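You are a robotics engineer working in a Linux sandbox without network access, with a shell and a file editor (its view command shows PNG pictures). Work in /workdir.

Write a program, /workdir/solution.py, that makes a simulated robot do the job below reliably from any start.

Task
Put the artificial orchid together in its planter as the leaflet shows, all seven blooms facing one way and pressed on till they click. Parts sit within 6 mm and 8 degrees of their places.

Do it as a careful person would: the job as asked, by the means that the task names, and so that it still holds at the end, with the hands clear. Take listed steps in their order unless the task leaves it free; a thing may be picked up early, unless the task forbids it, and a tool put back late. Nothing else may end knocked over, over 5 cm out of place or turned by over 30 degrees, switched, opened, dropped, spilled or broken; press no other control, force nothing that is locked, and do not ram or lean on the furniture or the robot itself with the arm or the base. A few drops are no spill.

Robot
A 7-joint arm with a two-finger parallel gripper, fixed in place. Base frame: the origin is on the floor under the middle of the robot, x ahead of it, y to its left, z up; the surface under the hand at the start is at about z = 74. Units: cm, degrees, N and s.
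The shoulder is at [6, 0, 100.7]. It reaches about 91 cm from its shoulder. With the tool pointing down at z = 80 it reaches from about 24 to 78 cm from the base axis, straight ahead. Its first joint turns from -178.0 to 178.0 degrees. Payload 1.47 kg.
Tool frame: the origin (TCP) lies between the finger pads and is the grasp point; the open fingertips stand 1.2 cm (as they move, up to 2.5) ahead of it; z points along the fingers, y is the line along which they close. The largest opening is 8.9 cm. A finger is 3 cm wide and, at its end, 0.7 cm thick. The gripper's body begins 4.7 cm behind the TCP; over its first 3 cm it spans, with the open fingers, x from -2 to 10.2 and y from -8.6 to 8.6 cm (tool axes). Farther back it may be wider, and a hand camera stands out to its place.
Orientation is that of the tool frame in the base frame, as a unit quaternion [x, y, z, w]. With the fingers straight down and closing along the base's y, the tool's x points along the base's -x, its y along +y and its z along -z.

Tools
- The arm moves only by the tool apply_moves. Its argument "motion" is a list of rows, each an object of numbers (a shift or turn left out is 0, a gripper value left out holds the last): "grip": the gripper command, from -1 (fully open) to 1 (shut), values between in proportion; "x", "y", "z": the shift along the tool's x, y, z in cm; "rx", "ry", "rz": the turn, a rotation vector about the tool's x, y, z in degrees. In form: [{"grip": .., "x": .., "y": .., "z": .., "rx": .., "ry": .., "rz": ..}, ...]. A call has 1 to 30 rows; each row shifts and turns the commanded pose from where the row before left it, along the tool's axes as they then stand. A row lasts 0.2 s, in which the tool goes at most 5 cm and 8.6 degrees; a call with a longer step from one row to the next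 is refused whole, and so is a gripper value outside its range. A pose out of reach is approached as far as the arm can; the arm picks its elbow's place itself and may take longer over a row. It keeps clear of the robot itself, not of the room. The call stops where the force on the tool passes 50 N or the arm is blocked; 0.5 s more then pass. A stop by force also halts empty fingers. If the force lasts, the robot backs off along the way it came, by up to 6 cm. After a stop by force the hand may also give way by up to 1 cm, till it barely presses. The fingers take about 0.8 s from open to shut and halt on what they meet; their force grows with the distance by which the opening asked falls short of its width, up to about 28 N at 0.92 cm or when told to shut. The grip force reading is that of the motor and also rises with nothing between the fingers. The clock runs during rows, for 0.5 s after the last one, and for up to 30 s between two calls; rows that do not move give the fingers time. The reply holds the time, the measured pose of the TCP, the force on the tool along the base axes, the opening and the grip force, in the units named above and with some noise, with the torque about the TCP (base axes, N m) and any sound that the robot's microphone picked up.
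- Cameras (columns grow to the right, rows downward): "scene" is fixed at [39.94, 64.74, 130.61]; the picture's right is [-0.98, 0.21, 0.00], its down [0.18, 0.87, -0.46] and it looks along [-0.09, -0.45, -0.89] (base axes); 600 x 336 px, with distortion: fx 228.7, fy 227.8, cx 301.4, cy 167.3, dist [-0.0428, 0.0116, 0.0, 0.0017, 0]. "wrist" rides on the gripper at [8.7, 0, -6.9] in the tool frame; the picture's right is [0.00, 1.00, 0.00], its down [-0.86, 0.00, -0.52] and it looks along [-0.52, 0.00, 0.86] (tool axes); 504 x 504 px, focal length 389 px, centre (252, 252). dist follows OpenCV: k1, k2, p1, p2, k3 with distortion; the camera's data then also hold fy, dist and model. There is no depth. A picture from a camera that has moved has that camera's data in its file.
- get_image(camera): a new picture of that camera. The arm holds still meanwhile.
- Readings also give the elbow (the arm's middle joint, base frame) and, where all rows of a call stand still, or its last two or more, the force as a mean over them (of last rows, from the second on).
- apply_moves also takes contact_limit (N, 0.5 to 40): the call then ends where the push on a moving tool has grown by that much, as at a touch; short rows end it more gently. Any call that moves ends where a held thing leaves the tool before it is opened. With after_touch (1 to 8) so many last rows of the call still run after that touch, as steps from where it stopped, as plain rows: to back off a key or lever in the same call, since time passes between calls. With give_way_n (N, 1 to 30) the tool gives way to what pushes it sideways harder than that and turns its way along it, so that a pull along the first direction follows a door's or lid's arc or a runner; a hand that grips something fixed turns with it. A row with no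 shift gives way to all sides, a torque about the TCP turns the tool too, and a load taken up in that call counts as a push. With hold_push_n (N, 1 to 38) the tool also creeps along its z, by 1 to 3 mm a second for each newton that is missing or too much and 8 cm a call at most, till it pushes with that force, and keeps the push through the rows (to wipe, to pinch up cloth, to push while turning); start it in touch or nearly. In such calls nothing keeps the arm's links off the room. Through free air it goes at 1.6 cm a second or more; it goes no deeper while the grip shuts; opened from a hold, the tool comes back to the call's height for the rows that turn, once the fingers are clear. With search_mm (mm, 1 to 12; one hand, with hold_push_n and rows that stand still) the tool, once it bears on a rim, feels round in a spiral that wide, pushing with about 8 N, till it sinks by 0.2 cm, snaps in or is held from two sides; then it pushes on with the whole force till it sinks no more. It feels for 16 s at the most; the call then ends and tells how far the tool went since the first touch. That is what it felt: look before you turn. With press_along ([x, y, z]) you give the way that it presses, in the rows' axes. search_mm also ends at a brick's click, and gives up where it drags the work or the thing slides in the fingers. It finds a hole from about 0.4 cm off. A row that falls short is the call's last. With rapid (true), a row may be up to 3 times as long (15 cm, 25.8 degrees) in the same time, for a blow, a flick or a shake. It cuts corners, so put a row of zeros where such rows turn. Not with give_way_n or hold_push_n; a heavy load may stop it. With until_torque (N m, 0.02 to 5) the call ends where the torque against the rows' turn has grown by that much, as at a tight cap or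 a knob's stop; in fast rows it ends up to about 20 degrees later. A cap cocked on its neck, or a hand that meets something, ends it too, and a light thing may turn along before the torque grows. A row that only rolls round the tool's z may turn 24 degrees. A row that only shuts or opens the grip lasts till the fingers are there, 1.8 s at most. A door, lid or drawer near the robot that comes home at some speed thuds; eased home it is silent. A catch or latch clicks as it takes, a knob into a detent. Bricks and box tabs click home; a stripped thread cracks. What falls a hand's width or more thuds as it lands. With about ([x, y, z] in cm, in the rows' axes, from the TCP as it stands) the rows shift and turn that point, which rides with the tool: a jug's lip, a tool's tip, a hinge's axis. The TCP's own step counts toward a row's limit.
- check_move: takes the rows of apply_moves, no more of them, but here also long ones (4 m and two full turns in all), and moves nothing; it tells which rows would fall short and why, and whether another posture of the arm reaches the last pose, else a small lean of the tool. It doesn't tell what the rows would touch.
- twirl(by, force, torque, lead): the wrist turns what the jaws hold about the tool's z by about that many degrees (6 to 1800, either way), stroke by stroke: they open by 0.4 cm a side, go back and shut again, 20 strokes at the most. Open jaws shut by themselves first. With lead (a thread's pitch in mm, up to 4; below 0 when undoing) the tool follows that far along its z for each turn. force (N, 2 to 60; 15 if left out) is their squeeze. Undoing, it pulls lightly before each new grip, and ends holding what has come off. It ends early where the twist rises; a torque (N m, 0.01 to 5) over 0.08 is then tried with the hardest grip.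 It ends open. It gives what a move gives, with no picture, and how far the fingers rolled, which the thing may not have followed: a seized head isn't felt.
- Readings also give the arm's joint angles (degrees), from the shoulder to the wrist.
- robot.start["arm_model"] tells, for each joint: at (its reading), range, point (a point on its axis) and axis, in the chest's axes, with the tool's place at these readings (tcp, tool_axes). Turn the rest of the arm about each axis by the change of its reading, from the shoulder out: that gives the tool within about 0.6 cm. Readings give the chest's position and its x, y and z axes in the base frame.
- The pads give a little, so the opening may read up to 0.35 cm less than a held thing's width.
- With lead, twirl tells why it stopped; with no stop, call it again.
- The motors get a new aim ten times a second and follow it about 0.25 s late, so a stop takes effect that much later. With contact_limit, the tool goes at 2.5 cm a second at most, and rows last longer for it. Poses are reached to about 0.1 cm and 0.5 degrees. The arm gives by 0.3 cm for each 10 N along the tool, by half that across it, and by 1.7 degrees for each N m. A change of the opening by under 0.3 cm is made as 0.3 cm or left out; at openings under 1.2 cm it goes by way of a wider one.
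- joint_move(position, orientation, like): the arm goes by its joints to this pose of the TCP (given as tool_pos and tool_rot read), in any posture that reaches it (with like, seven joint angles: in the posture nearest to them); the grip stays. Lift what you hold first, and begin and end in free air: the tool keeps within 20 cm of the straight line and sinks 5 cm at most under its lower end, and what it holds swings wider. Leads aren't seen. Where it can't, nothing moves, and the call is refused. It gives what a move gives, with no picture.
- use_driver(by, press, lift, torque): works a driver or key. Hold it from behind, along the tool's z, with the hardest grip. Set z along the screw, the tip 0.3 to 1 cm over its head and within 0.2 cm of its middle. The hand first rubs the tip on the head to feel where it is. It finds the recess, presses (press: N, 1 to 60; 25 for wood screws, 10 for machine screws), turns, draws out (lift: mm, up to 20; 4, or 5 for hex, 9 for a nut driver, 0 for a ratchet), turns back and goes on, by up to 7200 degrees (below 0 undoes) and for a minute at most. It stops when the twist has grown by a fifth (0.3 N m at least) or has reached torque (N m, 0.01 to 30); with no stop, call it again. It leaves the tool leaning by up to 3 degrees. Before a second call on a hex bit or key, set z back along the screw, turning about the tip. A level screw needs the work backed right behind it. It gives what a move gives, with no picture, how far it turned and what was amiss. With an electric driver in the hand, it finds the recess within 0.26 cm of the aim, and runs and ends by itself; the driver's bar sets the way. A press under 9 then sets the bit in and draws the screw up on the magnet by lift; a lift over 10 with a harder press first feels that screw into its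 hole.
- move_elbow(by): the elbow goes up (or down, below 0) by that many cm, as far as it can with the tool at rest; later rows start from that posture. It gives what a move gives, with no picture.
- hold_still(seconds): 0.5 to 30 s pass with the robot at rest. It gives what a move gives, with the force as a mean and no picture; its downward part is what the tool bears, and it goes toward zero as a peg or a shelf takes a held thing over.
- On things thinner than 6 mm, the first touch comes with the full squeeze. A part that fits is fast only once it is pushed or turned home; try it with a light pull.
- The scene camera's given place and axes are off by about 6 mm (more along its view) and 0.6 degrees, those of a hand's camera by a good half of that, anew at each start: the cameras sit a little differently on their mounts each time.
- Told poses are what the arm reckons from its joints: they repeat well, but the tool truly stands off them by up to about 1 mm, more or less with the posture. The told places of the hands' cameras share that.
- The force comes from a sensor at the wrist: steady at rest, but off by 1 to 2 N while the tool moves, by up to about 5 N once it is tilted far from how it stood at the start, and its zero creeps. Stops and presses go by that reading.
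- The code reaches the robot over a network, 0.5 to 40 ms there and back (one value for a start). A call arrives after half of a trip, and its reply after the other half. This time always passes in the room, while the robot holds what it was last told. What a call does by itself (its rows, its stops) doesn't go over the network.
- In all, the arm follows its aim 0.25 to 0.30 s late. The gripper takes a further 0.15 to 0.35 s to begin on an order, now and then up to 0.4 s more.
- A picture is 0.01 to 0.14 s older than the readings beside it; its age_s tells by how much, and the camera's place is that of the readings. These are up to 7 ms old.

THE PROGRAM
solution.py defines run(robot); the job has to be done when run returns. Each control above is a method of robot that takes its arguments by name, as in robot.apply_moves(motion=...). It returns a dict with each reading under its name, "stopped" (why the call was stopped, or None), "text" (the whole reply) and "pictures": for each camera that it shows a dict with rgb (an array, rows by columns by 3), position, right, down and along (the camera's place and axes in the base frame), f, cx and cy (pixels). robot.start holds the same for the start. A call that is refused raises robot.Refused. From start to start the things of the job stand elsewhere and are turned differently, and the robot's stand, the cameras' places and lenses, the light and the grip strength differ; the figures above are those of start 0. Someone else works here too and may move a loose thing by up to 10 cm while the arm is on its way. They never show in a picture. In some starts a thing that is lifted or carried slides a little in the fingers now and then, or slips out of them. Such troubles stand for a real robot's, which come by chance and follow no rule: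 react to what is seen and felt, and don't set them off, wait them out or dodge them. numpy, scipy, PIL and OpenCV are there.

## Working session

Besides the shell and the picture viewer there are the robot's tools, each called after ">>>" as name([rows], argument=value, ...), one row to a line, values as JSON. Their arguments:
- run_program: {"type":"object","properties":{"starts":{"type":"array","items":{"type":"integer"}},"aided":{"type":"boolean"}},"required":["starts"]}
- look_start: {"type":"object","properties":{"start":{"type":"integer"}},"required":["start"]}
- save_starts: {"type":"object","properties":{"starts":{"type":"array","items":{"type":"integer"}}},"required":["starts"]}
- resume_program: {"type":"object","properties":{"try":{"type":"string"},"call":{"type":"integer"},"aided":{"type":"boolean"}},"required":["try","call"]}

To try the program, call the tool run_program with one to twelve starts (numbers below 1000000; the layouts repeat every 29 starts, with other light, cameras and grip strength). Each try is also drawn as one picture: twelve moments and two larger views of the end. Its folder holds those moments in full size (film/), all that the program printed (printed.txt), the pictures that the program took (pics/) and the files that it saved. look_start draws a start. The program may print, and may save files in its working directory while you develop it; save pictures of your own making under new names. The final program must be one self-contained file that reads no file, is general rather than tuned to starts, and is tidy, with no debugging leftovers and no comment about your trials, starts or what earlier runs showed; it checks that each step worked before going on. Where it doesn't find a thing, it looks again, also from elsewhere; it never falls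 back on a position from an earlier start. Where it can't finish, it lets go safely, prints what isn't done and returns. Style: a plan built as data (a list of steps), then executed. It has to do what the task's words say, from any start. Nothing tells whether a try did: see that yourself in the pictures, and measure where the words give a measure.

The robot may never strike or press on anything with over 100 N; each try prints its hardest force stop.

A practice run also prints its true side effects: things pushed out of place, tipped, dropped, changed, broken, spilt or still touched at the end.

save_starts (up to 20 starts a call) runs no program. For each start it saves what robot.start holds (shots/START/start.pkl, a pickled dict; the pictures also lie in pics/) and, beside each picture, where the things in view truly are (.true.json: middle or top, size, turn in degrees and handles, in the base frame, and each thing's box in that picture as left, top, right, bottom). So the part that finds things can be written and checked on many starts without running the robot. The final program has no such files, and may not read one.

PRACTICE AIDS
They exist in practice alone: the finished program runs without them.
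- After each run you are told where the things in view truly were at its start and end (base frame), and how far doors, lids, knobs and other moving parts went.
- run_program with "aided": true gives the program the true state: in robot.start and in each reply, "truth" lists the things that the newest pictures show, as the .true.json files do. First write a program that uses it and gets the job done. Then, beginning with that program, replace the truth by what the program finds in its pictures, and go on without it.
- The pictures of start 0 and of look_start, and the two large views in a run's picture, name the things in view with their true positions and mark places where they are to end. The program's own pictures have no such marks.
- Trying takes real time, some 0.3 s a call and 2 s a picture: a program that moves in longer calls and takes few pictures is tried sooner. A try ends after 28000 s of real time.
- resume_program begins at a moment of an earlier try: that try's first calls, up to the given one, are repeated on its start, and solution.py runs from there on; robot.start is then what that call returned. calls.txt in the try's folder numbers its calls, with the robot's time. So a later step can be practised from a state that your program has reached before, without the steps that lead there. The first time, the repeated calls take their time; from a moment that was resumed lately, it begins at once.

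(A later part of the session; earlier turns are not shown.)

>>> run_program(starts=[128,129,130,131,132,133,134,135,140,141,142,143], aided=false)

```text
start 128: the program ran to its end; ended at 902 s after 646 calls; force stops 0; side effects: none; picture: runs/052_start128/film.png
truly, at the start (base frame, cm): stone planter middle [47.3, -19.3, 77.5], turned 176.0 degrees; moss block middle [26.3, -36.1, 76.0], turned -105.0 degrees; long leaf middle [43.4, -6.7, 75.3], turned 27.0 degrees; long leaf middle [65.2, 8.8, 75.3], turned 86.0 degrees; short leaf middle [37.1, 8.1, 78.8], turned 87.0 degrees; short leaf middle [24.2, -19.4, 75.2], turned 113.0 degrees; short flower spike middle [52.3, -45.2, 82.7], turned -82.0 degrees; tall flower spike middle [57.8, -44.1, 86.7], turned -82.0 degrees; orchid bloom middle [45.1, -39.3, 78.5], turned -90.0 degrees; orchid bloom middle [45.1, -46.1, 78.5], turned -90.0 degrees; orchid bloom middle [45.1, -52.9, 78.5], turned -90.0 degrees; orchid bloom middle [45.1, -59.7, 78.5], turned -90.0 degrees; orchid bloom middle [38.3, -42.7, 78.5], turned -90.0 degrees; orchid bloom middle [38.3, -49.5, 78.5], turned -90.0 degrees; orchid bloom middle [38.3, -56.3, 78.5], turned -90.0 degrees; leaf block middle [40.7, 5.8, 75.5], turned -93.0 degrees
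truly, at the end (base frame, cm): stone planter middle [47.3, -19.3, 77.5], turned 176.0 degrees; moss block middle [47.3, -19.3, 80.4], turned -5.0 degrees; long leaf middle [34.7, -18.3, 84.2], turned 175.0 degrees; long leaf middle [59.9, -20.4, 84.2], turned -5.0 degrees; short leaf middle [46.9, -24.8, 84.2], turned -95.0 degrees; short leaf middle [47.8, -13.9, 84.2], turned 86.0 degrees; short flower spike middle [36.3, -18.5, 88.2], turned -5.0 degrees; tall flower spike middle [55.7, -20.1, 92.2], turned -5.0 degrees; orchid bloom middle [40.9, -19.1, 97.3], turned -5.0 degrees; orchid bloom middle [46.8, -19.7, 103.0], turned -5.0 degrees; orchid bloom middle [52.3, -20.2, 105.0], turned -5.0 degrees; orchid bloom middle [57.6, -20.6, 105.0], turned -4.0 degrees; orchid bloom middle [30.5, -18.3, 95.3], turned -5.0 degrees; orchid bloom middle [35.6, -18.7, 97.2], turned -5.0 degrees; orchid bloom middle [62.7, -21.0, 102.6], turned -4.0 degrees; bloom peg block middle [41.6, -49.4, 75.9], turned -90.0 degrees
The orchid is put together.

start 129: the program ran to its end; ended at 1015 s after 749 calls; force stops 0; side effects: none; picture: runs/052_start129/film.png
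truly, at the start (base frame, cm): stone planter middle [57.7, 3.1, 77.5], turned -70.0 degrees; moss block middle [36.1, 9.5, 76.0], turned 124.0 degrees; long leaf middle [65.7, 39.6, 75.3], turned -97.0 degrees; long leaf middle [52.2, 28.6, 78.7], turned 90.0 degrees; short leaf middle [36.8, -13.1, 78.2], turned 176.0 degrees; short leaf middle [38.5, 40.0, 75.2], turned -120.0 degrees; short flower spike middle [54.6, -31.4, 82.7], turned -95.0 degrees; tall flower spike middle [60.2, -31.6, 86.7], turned -95.0 degrees; orchid bloom middle [40.3, -18.5, 78.5], turned -76.0 degrees; orchid bloom middle [41.9, -25.1, 78.5], turned -76.0 degrees; orchid bloom middle [43.6, -31.7, 78.5], turned -76.0 degrees; orchid bloom middle [45.3, -38.3, 78.5], turned -76.0 degrees; orchid bloom middle [34.5, -23.5, 78.5], turned -76.0 degrees; orchid bloom middle [36.2, -30.1, 78.5], turned -76.0 degrees; orchid bloom middle [37.8, -36.7, 78.5], turned -76.0 degrees; bloom peg block middle [39.4, -29.3, 75.9], turned -76.0 degrees
truly, at the end (base frame, cm): stone planter middle [57.7, 3.1, 77.5], turned -70.0 degrees; moss block middle [57.7, 3.1, 80.4], turned -70.0 degrees; long leaf middle [62.0, -8.8, 84.2], turned -70.0 degrees; long leaf middle [53.5, 14.9, 84.2], turned 110.0 degrees; short leaf middle [62.9, 4.9, 84.2], turned 20.0 degrees; short leaf middle [52.6, 1.2, 84.2], turned -160.0 degrees; short flower spike middle [53.9, 13.4, 88.2], turned -70.0 degrees; tall flower spike middle [60.6, -4.9, 92.2], turned -70.0 degrees; orchid bloom middle [53.5, 14.0, 97.2], turned -70.0 degrees; orchid bloom middle [62.7, -11.5, 102.6], turned -70.0 degrees; orchid bloom middle [59.2, -1.7, 105.0], turned -70.0 degrees; orchid bloom middle [61.0, -6.7, 105.0], turned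 -70.0 degrees; orchid bloom middle [55.2, 9.0, 97.3], turned -70.0 degrees; orchid bloom middle [57.3, 3.4, 103.0], turned -70.0 degrees; orchid bloom middle [51.7, 18.8, 95.3], turned -69.0 degrees; bloom peg block middle [39.4, -29.4, 75.9], turned -76.0 degrees
The orchid is put together.

start 130: the program ran to its end; ended at 1082 s after 789 calls; force stops 0; side effects: none; picture: runs/052_start130/film.png
truly, at the start (base frame, cm): stone planter middle [43.9, 50.9, 77.5], turned -45.0 degrees; moss block middle [36.1, 36.8, 76.0], turned 180.0 degrees; long leaf middle [39.6, 68.6, 75.3], turned 137.0 degrees; long leaf middle [20.6, 66.1, 78.7], turned 128.0 degrees; short leaf middle [53.6, 57.6, 75.2], turned 81.0 degrees; short leaf middle [22.3, 44.7, 75.2], turned 146.0 degrees; short flower spike middle [64.4, 32.5, 82.7], turned -45.0 degrees; tall flower spike middle [68.1, 36.6, 86.7], turned -45.0 degrees; orchid bloom middle [49.0, 27.9, 78.5], turned -30.0 degrees; orchid bloom middle [54.9, 24.5, 78.5], turned -30.0 degrees; orchid bloom middle [60.8, 21.0, 78.5], turned -30.0 degrees; orchid bloom middle [66.6, 17.6, 78.5], turned -30.0 degrees; orchid bloom middle [48.5, 20.3, 78.5], turned -30.0 degrees; orchid bloom middle [54.4, 16.9, 78.5], turned -30.0 degrees; orchid bloom middle [60.3, 13.4, 78.5], turned -30.0 degrees; leaf block middle [20.2, 60.6, 75.5], turned -52.0 degrees
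truly, at the end (base frame, cm): stone planter middle [40.7, 49.1, 77.5], turned -41.0 degrees; moss block middle [40.8, 49.2, 80.4], turned 139.0 degrees; long leaf middle [50.3, 40.9, 84.2], turned -41.0 degrees; long leaf middle [31.2, 57.4, 84.2], turned 139.0 degrees; short leaf middle [44.3, 53.3, 84.2], turned 49.0 degrees; short leaf middle [37.2, 45.0, 84.2], turned -131.0 degrees; short flower spike middle [32.4, 56.4, 88.2], turned -41.0 degrees; tall flower spike middle [47.1, 43.6, 92.2], turned -41.0 degrees; orchid bloom middle [27.8, 60.0, 95.3], turned -40.0 degrees; orchid bloom middle [40.2, 49.2, 103.0], turned -41.0 degrees; orchid bloom middle [44.3, 45.7, 105.0], turned -41.0 degrees; orchid bloom middle [48.3, 42.2, 105.0], turned -41.0 degrees; orchid bloom middle [35.7, 53.1, 97.3], turned -41.0 degrees; orchid bloom middle [31.7, 56.6, 97.2], turned -41.0 degrees; orchid bloom middle [52.2, 38.8, 102.6], turned -42.0 degrees; leaf block middle [20.2, 60.7, 75.5], turned -52.0 degrees
The orchid is put together.

start 131: the program ran to its end; ended at 1023 s after 721 calls; force stops 0; side effects: none; picture: runs/052_start131/film.png
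truly, at the start (base frame, cm): stone planter middle [57.9, 4.4, 77.5], turned 9.0 degrees; moss block middle [33.3, -5.2, 76.0], turned 97.0 degrees; long leaf middle [56.4, 37.8, 75.3], turned -141.0 degrees; long leaf middle [56.9, 22.8, 78.7], turned 82.0 degrees; short leaf middle [32.2, 23.6, 75.2], turned 9.0 degrees; short leaf middle [47.7, 41.1, 78.2], turned 103.0 degrees; short flower spike middle [58.0, -21.7, 82.7], turned -78.0 degrees; tall flower spike middle [63.4, -20.2, 86.7], turned -78.0 degrees; orchid bloom middle [47.7, -22.2, 78.5], turned -91.0 degrees; orchid bloom middle [47.7, -29.0, 78.5], turned -91.0 degrees; orchid bloom middle [47.6, -35.8, 78.5], turned -91.0 degrees; orchid bloom middle [47.5, -42.6, 78.5], turned -91.0 degrees; orchid bloom middle [40.9, -25.5, 78.5], turned -91.0 degrees; orchid bloom middle [40.8, -32.3, 78.5], turned -91.0 degrees; orchid bloom middle [40.7, -39.1, 78.5], turned -91.0 degrees; spike block middle [60.3, -19.2, 75.5], turned -78.0 degrees
truly, at the end (base frame, cm): stone planter middle [54.6, 4.3, 77.5], turned 10.0 degrees; moss block middle [54.7, 4.3, 80.4], turned -170.0 degrees; long leaf middle [67.1, 6.5, 84.2], turned 10.0 degrees; long leaf middle [42.2, 2.2, 84.2], turned -170.0 degrees; short leaf middle [53.8, 9.7, 84.2], turned 100.0 degrees; short leaf middle [55.6, -1.0, 84.2], turned -80.0 degrees; short flower spike middle [65.5, 6.3, 88.2], turned -170.0 degrees; tall flower spike middle [46.4, 2.9, 92.2], turned -170.0 degrees; orchid bloom middle [66.2, 6.7, 97.2], turned -170.0 degrees; orchid bloom middle [39.4, 2.0, 102.6], turned -170.0 degrees; orchid bloom middle [49.7, 3.7, 105.0], turned -170.0 degrees; orchid bloom middle [44.5, 2.8, 105.0], turned -170.0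 degrees; orchid bloom middle [60.9, 5.8, 97.3], turned -171.0 degrees; orchid bloom middle [55.1, 4.6, 103.0], turned -171.0 degrees; orchid bloom middle [71.2, 7.5, 95.3], turned -171.0 degrees; leaf block middle [52.7, 19.3, 75.5], turned -98.0 degrees
The orchid is put together.

start 132: the program ran to its end; ended at 1097 s after 742 calls; force stops 0; side effects: none; picture: runs/052_start132/film.png
truly, at the start (base frame, cm): stone planter middle [48.1, -2.6, 77.5], turned -85.0 degrees; moss block middle [32.8, 0.0, 76.0], turned -94.0 degrees; long leaf middle [48.1, 10.5, 75.3], turned 171.0 degrees; long leaf middle [70.9, 23.1, 75.3], turned 164.0 degrees; short leaf middle [49.3, 37.1, 75.2], turned -144.0 degrees; short leaf middle [29.5, 11.9, 75.2], turned -94.0 degrees; short flower spike middle [52.8, -34.1, 82.7], turned -84.0 degrees; tall flower spike middle [58.3, -33.2, 86.7], turned -84.0 degrees; orchid bloom middle [38.9, -21.3, 78.5], turned -89.0 degrees; orchid bloom middle [39.0, -28.1, 78.5], turned -89.0 degrees; orchid bloom middle [39.2, -34.9, 78.5], turned -89.0 degrees; orchid bloom middle [39.3, -41.7, 78.5], turned -89.0 degrees; orchid bloom middle [32.2, -24.8, 78.5], turned -89.0 degrees; orchid bloom middle [32.3, -31.6, 78.5], turned -89.0 degrees; orchid bloom middle [32.5, -38.4, 78.5], turned -89.0 degrees; spike block middle [55.4, -31.9, 75.5], turned -84.0 degrees
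truly, at the end (base frame, cm): stone planter middle [48.1, -2.6, 77.5], turned -85.0 degrees; moss block middle [48.1, -2.6, 80.4], turned -85.0 degrees; long leaf middle [46.8, 9.9, 84.2], turned 95.0 degrees; long leaf middle [49.3, -15.2, 84.2], turned -85.0 degrees; short leaf middle [42.7, -3.2, 84.2], turned -175.0 degrees; short leaf middle [53.5, -2.1, 84.2], turned 5.0 degrees; short flower spike middle [47.0, 8.3, 88.2], turned -85.0 degrees; tall flower spike middle [48.8, -11.1, 92.2], turned -84.0 degrees; orchid bloom middle [46.2, 14.1, 95.3], turned -84.0 degrees; orchid bloom middle [47.7, -2.2, 103.0], turned -84.0 degrees; orchid bloom middle [48.3, -7.6, 105.0], turned -85.0 degrees; orchid bloom middle [48.8, -12.9, 105.0], turned -85.0 degrees; orchid bloom middle [47.2, 3.7, 97.3], turned -84.0 degrees; orchid bloom middle [46.7, 9.0, 97.2], turned -84.0 degrees; orchid bloom middle [49.3, -18.0, 102.6], turned -85.0 degrees; bloom peg block middle [35.5, -31.4, 75.9], turned -88.0 degrees
The orchid is put together.

start 133: the program ran to its end; ended at 1053 s after 734 calls; force stops 0; side effects: none; picture: runs/052_start133/film.png
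truly, at the start (base frame, cm): stone planter middle [57.2, 2.1, 77.5], turned 14.0 degrees; moss block middle [38.5, 3.8, 76.0], turned 96.0 degrees; long leaf middle [62.4, 10.2, 75.3], turned -176.0 degrees; long leaf middle [57.0, 44.2, 75.3], turned 49.0 degrees; short leaf middle [30.9, 43.3, 75.2], turned 123.0 degrees; short leaf middle [48.2, 12.5, 75.2], turned 137.0 degrees; short flower spike middle [58.6, -27.1, 82.7], turned -83.0 degrees; tall flower spike middle [64.1, -26.2, 86.7], turned -83.0 degrees; orchid bloom middle [44.4, -14.8, 78.5], turned -94.0 degrees; orchid bloom middle [43.9, -21.6, 78.5], turned -94.0 degrees; orchid bloom middle [43.5, -28.4, 78.5], turned -94.0 degrees; orchid bloom middle [43.0, -35.2, 78.5], turned -94.0 degrees; orchid bloom middle [37.4, -17.7, 78.5], turned -94.0 degrees; orchid bloom middle [36.9, -24.5, 78.5], turned -94.0 degrees; orchid bloom middle [36.5, -31.3, 78.5], turned -94.0 degrees; leaf block middle [48.5, 29.5, 75.5], turned -90.0 degrees
truly, at the end (base frame, cm): stone planter middle [54.0, 0.6, 77.5], turned 15.0 degrees; moss block middle [54.0, 0.7, 80.4], turned 15.0 degrees; long leaf middle [41.8, -2.5, 84.2], turned -165.0 degrees; long leaf middle [66.3, 3.8, 84.2], turned 15.0 degrees; short leaf middle [52.7, 5.9, 84.2], turned 105.0 degrees; short leaf middle [55.4, -4.6, 84.2], turned -75.0 degrees; short flower spike middle [64.7, 3.5, 88.2], turned -165.0 degrees; tall flower spike middle [45.8, -1.4, 92.2], turned -166.0 degrees; orchid bloom middle [65.3, 4.0, 97.2], turned -166.0 degrees; orchid bloom middle [39.0, -2.9, 102.6], turned -165.0 degrees; orchid bloom middle [49.1, -0.2, 105.0], turned -165.0 degrees; orchid bloom middle [44.0, -1.6, 105.0], turned -165.0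 degrees; orchid bloom middle [70.3, 5.3, 95.3], turned -167.0 degrees; orchid bloom middle [60.1, 2.7, 97.3], turned -166.0 degrees; orchid bloom middle [54.4, 1.1, 103.0], turned -166.0 degrees; leaf block middle [48.4, 29.5, 75.5], turned -90.0 degrees
The orchid is put together.

start 134: the program ran to its end; ended at 1091 s after 762 calls; force stops 0; side effects: none; picture: runs/052_start134/film.png
truly, at the start (base frame, cm): stone planter middle [43.2, 33.8, 77.5], turned -38.0 degrees; moss block middle [34.8, 21.6, 76.0], turned 159.0 degrees; long leaf middle [38.0, 76.8, 75.3], turned -82.0 degrees; long leaf middle [13.3, 59.7, 75.3], turned -89.0 degrees; short leaf middle [40.4, 52.4, 75.2], turned 138.0 degrees; short leaf middle [20.5, 39.0, 75.2], turned -152.0 degrees; short flower spike middle [70.8, 14.3, 82.7], turned -56.0 degrees; tall flower spike middle [75.3, 17.7, 86.7], turned -56.0 degrees; orchid bloom middle [53.9, 18.5, 78.5], turned -41.0 degrees; orchid bloom middle [59.1, 14.1, 78.5], turned -41.0 degrees; orchid bloom middle [64.2, 9.6, 78.5], turned -41.0 degrees; orchid bloom middle [69.4, 5.2, 78.5], turned -41.0 degrees; orchid bloom middle [52.1, 11.1, 78.5], turned -41.0 degrees; orchid bloom middle [57.2, 6.7, 78.5], turned -41.0 degrees; orchid bloom middle [62.4, 2.3, 78.5], turned -41.0 degrees; bloom peg block middle [59.4, 9.2, 75.9], turned -41.0 degrees
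truly, at the end (base frame, cm): stone planter middle [48.4, 35.9, 77.5], turned -37.0 degrees; moss block middle [48.5, 35.9, 80.4], turned -37.0 degrees; long leaf middle [58.6, 28.3, 84.2], turned -37.0 degrees; long leaf middle [38.4, 43.5, 84.2], turned 143.0 degrees; short leaf middle [51.7, 40.3, 84.2], turned 53.0 degrees; short leaf middle [45.2, 31.6, 84.2], turned -127.0 degrees; short flower spike middle [39.6, 42.5, 88.2], turned -37.0 degrees; tall flower spike middle [55.1, 30.7, 92.2], turned -37.0 degrees; orchid bloom middle [34.7, 45.7, 95.3], turned -36.0 degrees; orchid bloom middle [47.8, 35.8, 103.0], turned -37.0 degrees; orchid bloom middle [52.1, 32.5, 105.0], turned -37.0 degrees; orchid bloom middle [56.4, 29.3, 105.0], turned -37.0 degrees; orchid bloom middle [43.1, 39.4, 97.3], turned -37.0 degrees; orchid bloom middle [38.8, 42.6, 97.2], turned -37.0 degrees; orchid bloom middle [60.5, 26.3, 102.6], turned -37.0 degrees; bloom peg block middle [59.3, 9.2, 75.9], turned -40.0 degrees
The orchid is put together.

start 135: the program ran to its end; ended at 902 s after 672 calls; force stops 0; side effects: none; picture: runs/052_start135/film.png
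truly, at the start (base frame, cm): stone planter middle [46.9, 28.8, 77.5], turned -43.0 degrees; moss block middle [38.8, 20.3, 76.0], turned -36.0 degrees; long leaf middle [39.0, 64.4, 75.3], turned 159.0 degrees; long leaf middle [19.9, 51.9, 78.7], turned 158.0 degrees; short leaf middle [18.9, 44.3, 78.8], turned 158.0 degrees; short leaf middle [48.6, 42.7, 75.2], turned -167.0 degrees; short flower spike middle [77.7, 13.8, 82.7], turned -45.0 degrees; tall flower spike middle [81.4, 18.0, 86.7], turned -45.0 degrees; orchid bloom middle [62.3, 17.7, 78.5], turned -64.0 degrees; orchid bloom middle [65.3, 11.6, 78.5], turned -64.0 degrees; orchid bloom middle [68.3, 5.5, 78.5], turned -64.0 degrees; orchid bloom middle [71.3, -0.6, 78.5], turned -64.0 degrees; orchid bloom middle [57.7, 11.7, 78.5], turned -64.0 degrees; orchid bloom middle [60.7, 5.6, 78.5], turned -64.0 degrees; orchid bloom middle [63.7, -0.5, 78.5], turned -64.0 degrees; bloom peg block middle [63.7, 7.0, 75.9], turned -64.0 degrees
truly, at the end (base frame, cm): stone planter middle [40.0, 32.3, 77.5], turned -44.0 degrees; moss block middle [40.0, 32.3, 80.4], turned -44.0 degrees; long leaf middle [30.9, 41.1, 84.2], turned 136.0 degrees; long leaf middle [49.1, 23.6, 84.2], turned -44.0 degrees; short leaf middle [36.2, 28.4, 84.2], turned -134.0 degrees; short leaf middle [43.8, 36.3, 84.2], turned 46.0 degrees; short flower spike middle [32.0, 40.0, 88.2], turned -44.0 degrees; tall flower spike middle [46.1, 26.5, 92.2], turned -44.0 degrees; orchid bloom middle [51.1, 21.6, 102.6], turned -44.0 degrees; orchid bloom middle [39.6, 32.6, 103.0], turned -44.0 degrees; orchid bloom middle [43.6, 28.9, 105.0], turned -44.0 degrees; orchid bloom middle [47.4, 25.2, 105.0], turned -44.0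 degrees; orchid bloom middle [27.7, 43.8, 95.3], turned -44.0 degrees; orchid bloom middle [35.2, 36.6, 97.3], turned -43.0 degrees; orchid bloom middle [31.4, 40.3, 97.2], turned -44.0 degrees; leaflet middle [70.3, 49.8, 87.3], turned -40.0 degrees
The orchid is put together.

start 140: the program ran to its end; ended at 1075 s after 809 calls; force stops 0; side effects: none; picture: runs/052_start140/film.png
truly, at the start (base frame, cm): stone planter middle [55.5, 1.1, 77.5], turned 18.0 degrees; moss block middle [34.3, 2.3, 76.0], turned -60.0 degrees; long leaf middle [63.8, 16.2, 75.3], turned 48.0 degrees; long leaf middle [53.2, 38.8, 75.3], turned -176.0 degrees; short leaf middle [51.1, 21.4, 75.2], turned 9.0 degrees; short leaf middle [40.7, 18.2, 75.2], turned 130.0 degrees; short flower spike middle [55.7, -26.7, 82.7], turned -99.0 degrees; tall flower spike middle [61.2, -27.3, 86.7], turned -99.0 degrees; orchid bloom middle [44.9, -14.4, 78.5], turned -93.0 degrees; orchid bloom middle [44.5, -21.2, 78.5], turned -93.0 degrees; orchid bloom middle [44.1, -28.0, 78.5], turned -93.0 degrees; orchid bloom middle [43.8, -34.7, 78.5], turned -93.0 degrees; orchid bloom middle [37.9, -17.4, 78.5], turned -93.0 degrees; orchid bloom middle [37.5, -24.2, 78.5], turned -93.0 degrees; orchid bloom middle [37.2, -31.0, 78.5], turned -93.0 degrees; leaf block middle [43.3, 33.1, 75.5], turned -91.0 degrees
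truly, at the end (base frame, cm): stone planter middle [55.5, 1.1, 77.5], turned 18.0 degrees; moss block middle [55.5, 1.2, 80.4], turned -162.0 degrees; long leaf middle [67.5, 5.1, 84.2], turned 18.0 degrees; long leaf middle [43.5, -2.8, 84.2], turned -162.0 degrees; short leaf middle [57.2, -4.0, 84.2], turned -72.0 degrees; short leaf middle [53.8, 6.3, 84.2], turned 108.0 degrees; short flower spike middle [65.9, 4.7, 88.2], turned -162.0 degrees; tall flower spike middle [47.4, -1.4, 92.2], turned -162.0 degrees; orchid bloom middle [55.8, 1.7, 103.0], turned -162.0 degrees; orchid bloom middle [40.7, -3.2, 102.6], turned -162.0 degrees; orchid bloom middle [45.6, -1.6, 105.0], turned -162.0 degrees; orchid bloom middle [71.4, 6.9, 95.3], turned -162.0 degrees; orchid bloom middle [61.4, 3.7, 97.3], turned -162.0 degrees; orchid bloom middle [66.5, 5.3, 97.2], turned -163.0 degrees; orchid bloom middle [50.6, 0.0, 105.0], turned -161.0 degrees; leaf block middle [43.3, 33.1, 75.5], turned -91.0 degrees
Looking again: the long leaf slipped out of the hand.
The orchid is put together.

start 141: the program ran to its end; ended at 994 s after 684 calls; force stops 0; side effects: none; picture: runs/052_start141/film.png
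truly, at the start (base frame, cm): stone planter middle [46.6, 3.9, 77.5], turned -93.0 degrees; moss block middle [31.1, 4.0, 76.0], turned -158.0 degrees; long leaf middle [62.1, 10.1, 76.5], turned -95.0 degrees; long leaf middle [47.2, 33.6, 78.7], turned 90.0 degrees; short leaf middle [37.8, 42.0, 75.2], turned -120.0 degrees; short leaf middle [59.8, 30.4, 75.2], turned 117.0 degrees; short flower spike middle [54.4, -26.0, 82.7], turned -92.0 degrees; tall flower spike middle [59.9, -25.9, 86.7], turned -92.0 degrees; orchid bloom middle [34.7, -12.9, 78.5], turned -75.0 degrees; orchid bloom middle [36.5, -19.5, 78.5], turned -75.0 degrees; orchid bloom middle [38.2, -26.0, 78.5], turned -75.0 degrees; orchid bloom middle [40.0, -32.6, 78.5], turned -75.0 degrees; orchid bloom middle [29.0, -18.0, 78.5], turned -75.0 degrees; orchid bloom middle [30.8, -24.5, 78.5], turned -75.0 degrees; orchid bloom middle [32.6, -31.1, 78.5], turned -75.0 degrees; leaf block middle [43.5, 29.5, 75.5], turned -90.0 degrees
truly, at the end (base frame, cm): stone planter middle [46.6, 3.9, 77.5], turned -93.0 degrees; moss block middle [46.6, 3.9, 80.4], turned 87.0 degrees; long leaf middle [45.9, -8.7, 84.2], turned -93.0 degrees; long leaf middle [47.3, 16.5, 84.2], turned 87.0 degrees; short leaf middle [41.2, 4.2, 84.2], turned 177.0 degrees; short leaf middle [52.0, 3.6, 84.2], turned -3.0 degrees; short flower spike middle [47.2, 14.9, 88.2], turned -93.0 degrees; tall flower spike middle [46.0, -4.5, 92.2], turned -93.0 degrees; orchid bloom middle [46.7, 10.3, 97.3], turned -93.0 degrees; orchid bloom middle [47.3, 20.7, 95.3], turned -93.0 degrees; orchid bloom middle [45.8, -1.1, 105.0], turned -94.0 degrees; orchid bloom middle [45.5, -6.4, 105.0], turned -93.0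 degrees; orchid bloom middle [47.0, 15.6, 97.2], turned -93.0 degrees; orchid bloom middle [46.2, 4.4, 103.0], turned -93.0 degrees; orchid bloom middle [45.3, -11.5, 102.6], turned -95.0 degrees; bloom peg block middle [33.9, -23.5, 75.9], turned -75.0 degrees
The orchid is put together.

start 142: the program ran to its end; ended at 1070 s after 769 calls; force stops 0; side effects: none; picture: runs/052_start142/film.png
truly, at the start (base frame, cm): stone planter middle [54.3, 3.3, 77.5], turned 67.0 degrees; moss block middle [35.3, 4.5, 76.0], turned 177.0 degrees; long leaf middle [31.3, 23.3, 75.3], turned -156.0 degrees; long leaf middle [60.1, 37.4, 78.7], turned 92.0 degrees; short leaf middle [44.3, 18.8, 75.2], turned 115.0 degrees; short leaf middle [41.9, 37.0, 75.2], turned 91.0 degrees; short flower spike middle [53.7, -25.4, 82.7], turned -89.0 degrees; tall flower spike middle [59.3, -24.9, 86.7], turned -89.0 degrees; orchid bloom middle [44.0, -12.9, 78.5], turned -95.0 degrees; orchid bloom middle [43.4, -19.6, 78.5], turned -95.0 degrees; orchid bloom middle [42.8, -26.4, 78.5], turned -95.0 degrees; orchid bloom middle [42.1, -33.2, 78.5], turned -95.0 degrees; orchid bloom middle [36.9, -15.6, 78.5], turned -95.0 degrees; orchid bloom middle [36.3, -22.4, 78.5], turned -95.0 degrees; orchid bloom middle [35.7, -29.2, 78.5], turned -95.0 degrees; bloom peg block middle [39.6, -22.7, 75.9], turned -95.0 degrees
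truly, at the end (base frame, cm): stone planter middle [55.8, 9.3, 77.5], turned 66.0 degrees; moss block middle [55.8, 9.4, 80.4], turned 66.0 degrees; long leaf middle [50.8, -2.2, 84.2], turned -114.0 degrees; long leaf middle [60.9, 20.9, 84.2], turned 66.0 degrees; short leaf middle [50.8, 11.5, 84.2], turned 156.0 degrees; short leaf middle [60.8, 7.2, 84.2], turned -24.0 degrees; short flower spike middle [60.1, 19.5, 88.2], turned -114.0 degrees; tall flower spike middle [52.3, 1.7, 92.2], turned -114.0 degrees; orchid bloom middle [51.2, 0.2, 105.0], turned -114.0 degrees; orchid bloom middle [55.5, 10.0, 103.0], turned -114.0 degrees; orchid bloom middle [53.3, 5.0, 105.0], turned -114.0 degrees; orchid bloom middle [62.2, 25.0, 95.3], turned -114.0 degrees; orchid bloom middle [58.0, 15.4, 97.3], turned -114.0 degrees; orchid bloom middle [60.1, 20.3, 97.2], turned -113.0 degrees; leaf block middle [56.6, 33.2, 75.5], turned -88.0 degrees; leaflet middle [77.3, -3.6, 87.3], turned -87.0 degrees
Looking again: the fingers met something beside the bloom.
The orchid is put together.

start 143: the program ran to its end; ended at 1131 s after 799 calls; force stops 0; side effects: none; picture: runs/052_start143/film.png
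truly, at the start (base frame, cm): stone planter middle [54.0, 41.3, 77.5], turned 72.0 degrees; moss block middle [44.5, 24.4, 76.0], turned 138.0 degrees; long leaf middle [41.4, 63.0, 75.3], turned -145.0 degrees; long leaf middle [34.7, 42.1, 75.3], turned -126.0 degrees; short leaf middle [11.6, 47.4, 73.9], turned 107.0 degrees; short leaf middle [15.8, 65.7, 75.2], turned 29.0 degrees; short flower spike middle [77.8, 24.2, 82.7], turned -30.0 degrees; tall flower spike middle [80.3, 29.2, 86.7], turned -30.0 degrees; orchid bloom middle [60.6, 29.2, 78.5], turned -46.0 degrees; orchid bloom middle [65.3, 24.3, 78.5], turned -46.0 degrees; orchid bloom middle [70.0, 19.4, 78.5], turned -46.0 degrees; orchid bloom middle [74.8, 14.5, 78.5], turned -46.0 degrees; orchid bloom middle [58.1, 22.0, 78.5], turned -46.0 degrees; orchid bloom middle [62.8, 17.1, 78.5], turned -46.0 degrees; orchid bloom middle [67.5, 12.2, 78.5], turned -46.0 degrees
truly, at the end (base frame, cm): stone planter middle [44.6, 31.8, 77.5], turned 72.0 degrees; moss block middle [44.6, 31.9, 80.4], turned 72.0 degrees; long leaf middle [40.8, 19.9, 84.2], turned -108.0 degrees; long leaf middle [48.4, 43.9, 84.2], turned 72.0 degrees; short leaf middle [39.4, 33.5, 84.2], turned 162.0 degrees; short leaf middle [49.8, 30.3, 84.2], turned -18.0 degrees; short flower spike middle [47.9, 42.4, 88.2], turned -108.0 degrees; tall flower spike middle [42.0, 23.9, 92.2], turned -108.0 degrees; orchid bloom middle [47.8, 43.2, 97.2], turned -108.0 degrees; orchid bloom middle [39.7, 17.3, 102.6], turned -109.0 degrees; orchid bloom middle [42.9, 27.2, 105.0], turned -108.0 degrees; orchid bloom middle [41.3, 22.2, 105.0], turned -108.0 degrees; orchid bloom middle [49.4, 48.1, 95.3], turned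 -108.0 degrees; orchid bloom middle [46.2, 38.1, 97.3], turned -107.0 degrees; orchid bloom middle [44.5, 32.4, 103.0], turned -108.0 degrees; leaf block middle [31.1, 58.7, 75.5], turned -45.0 degrees
The orchid is put together.
```

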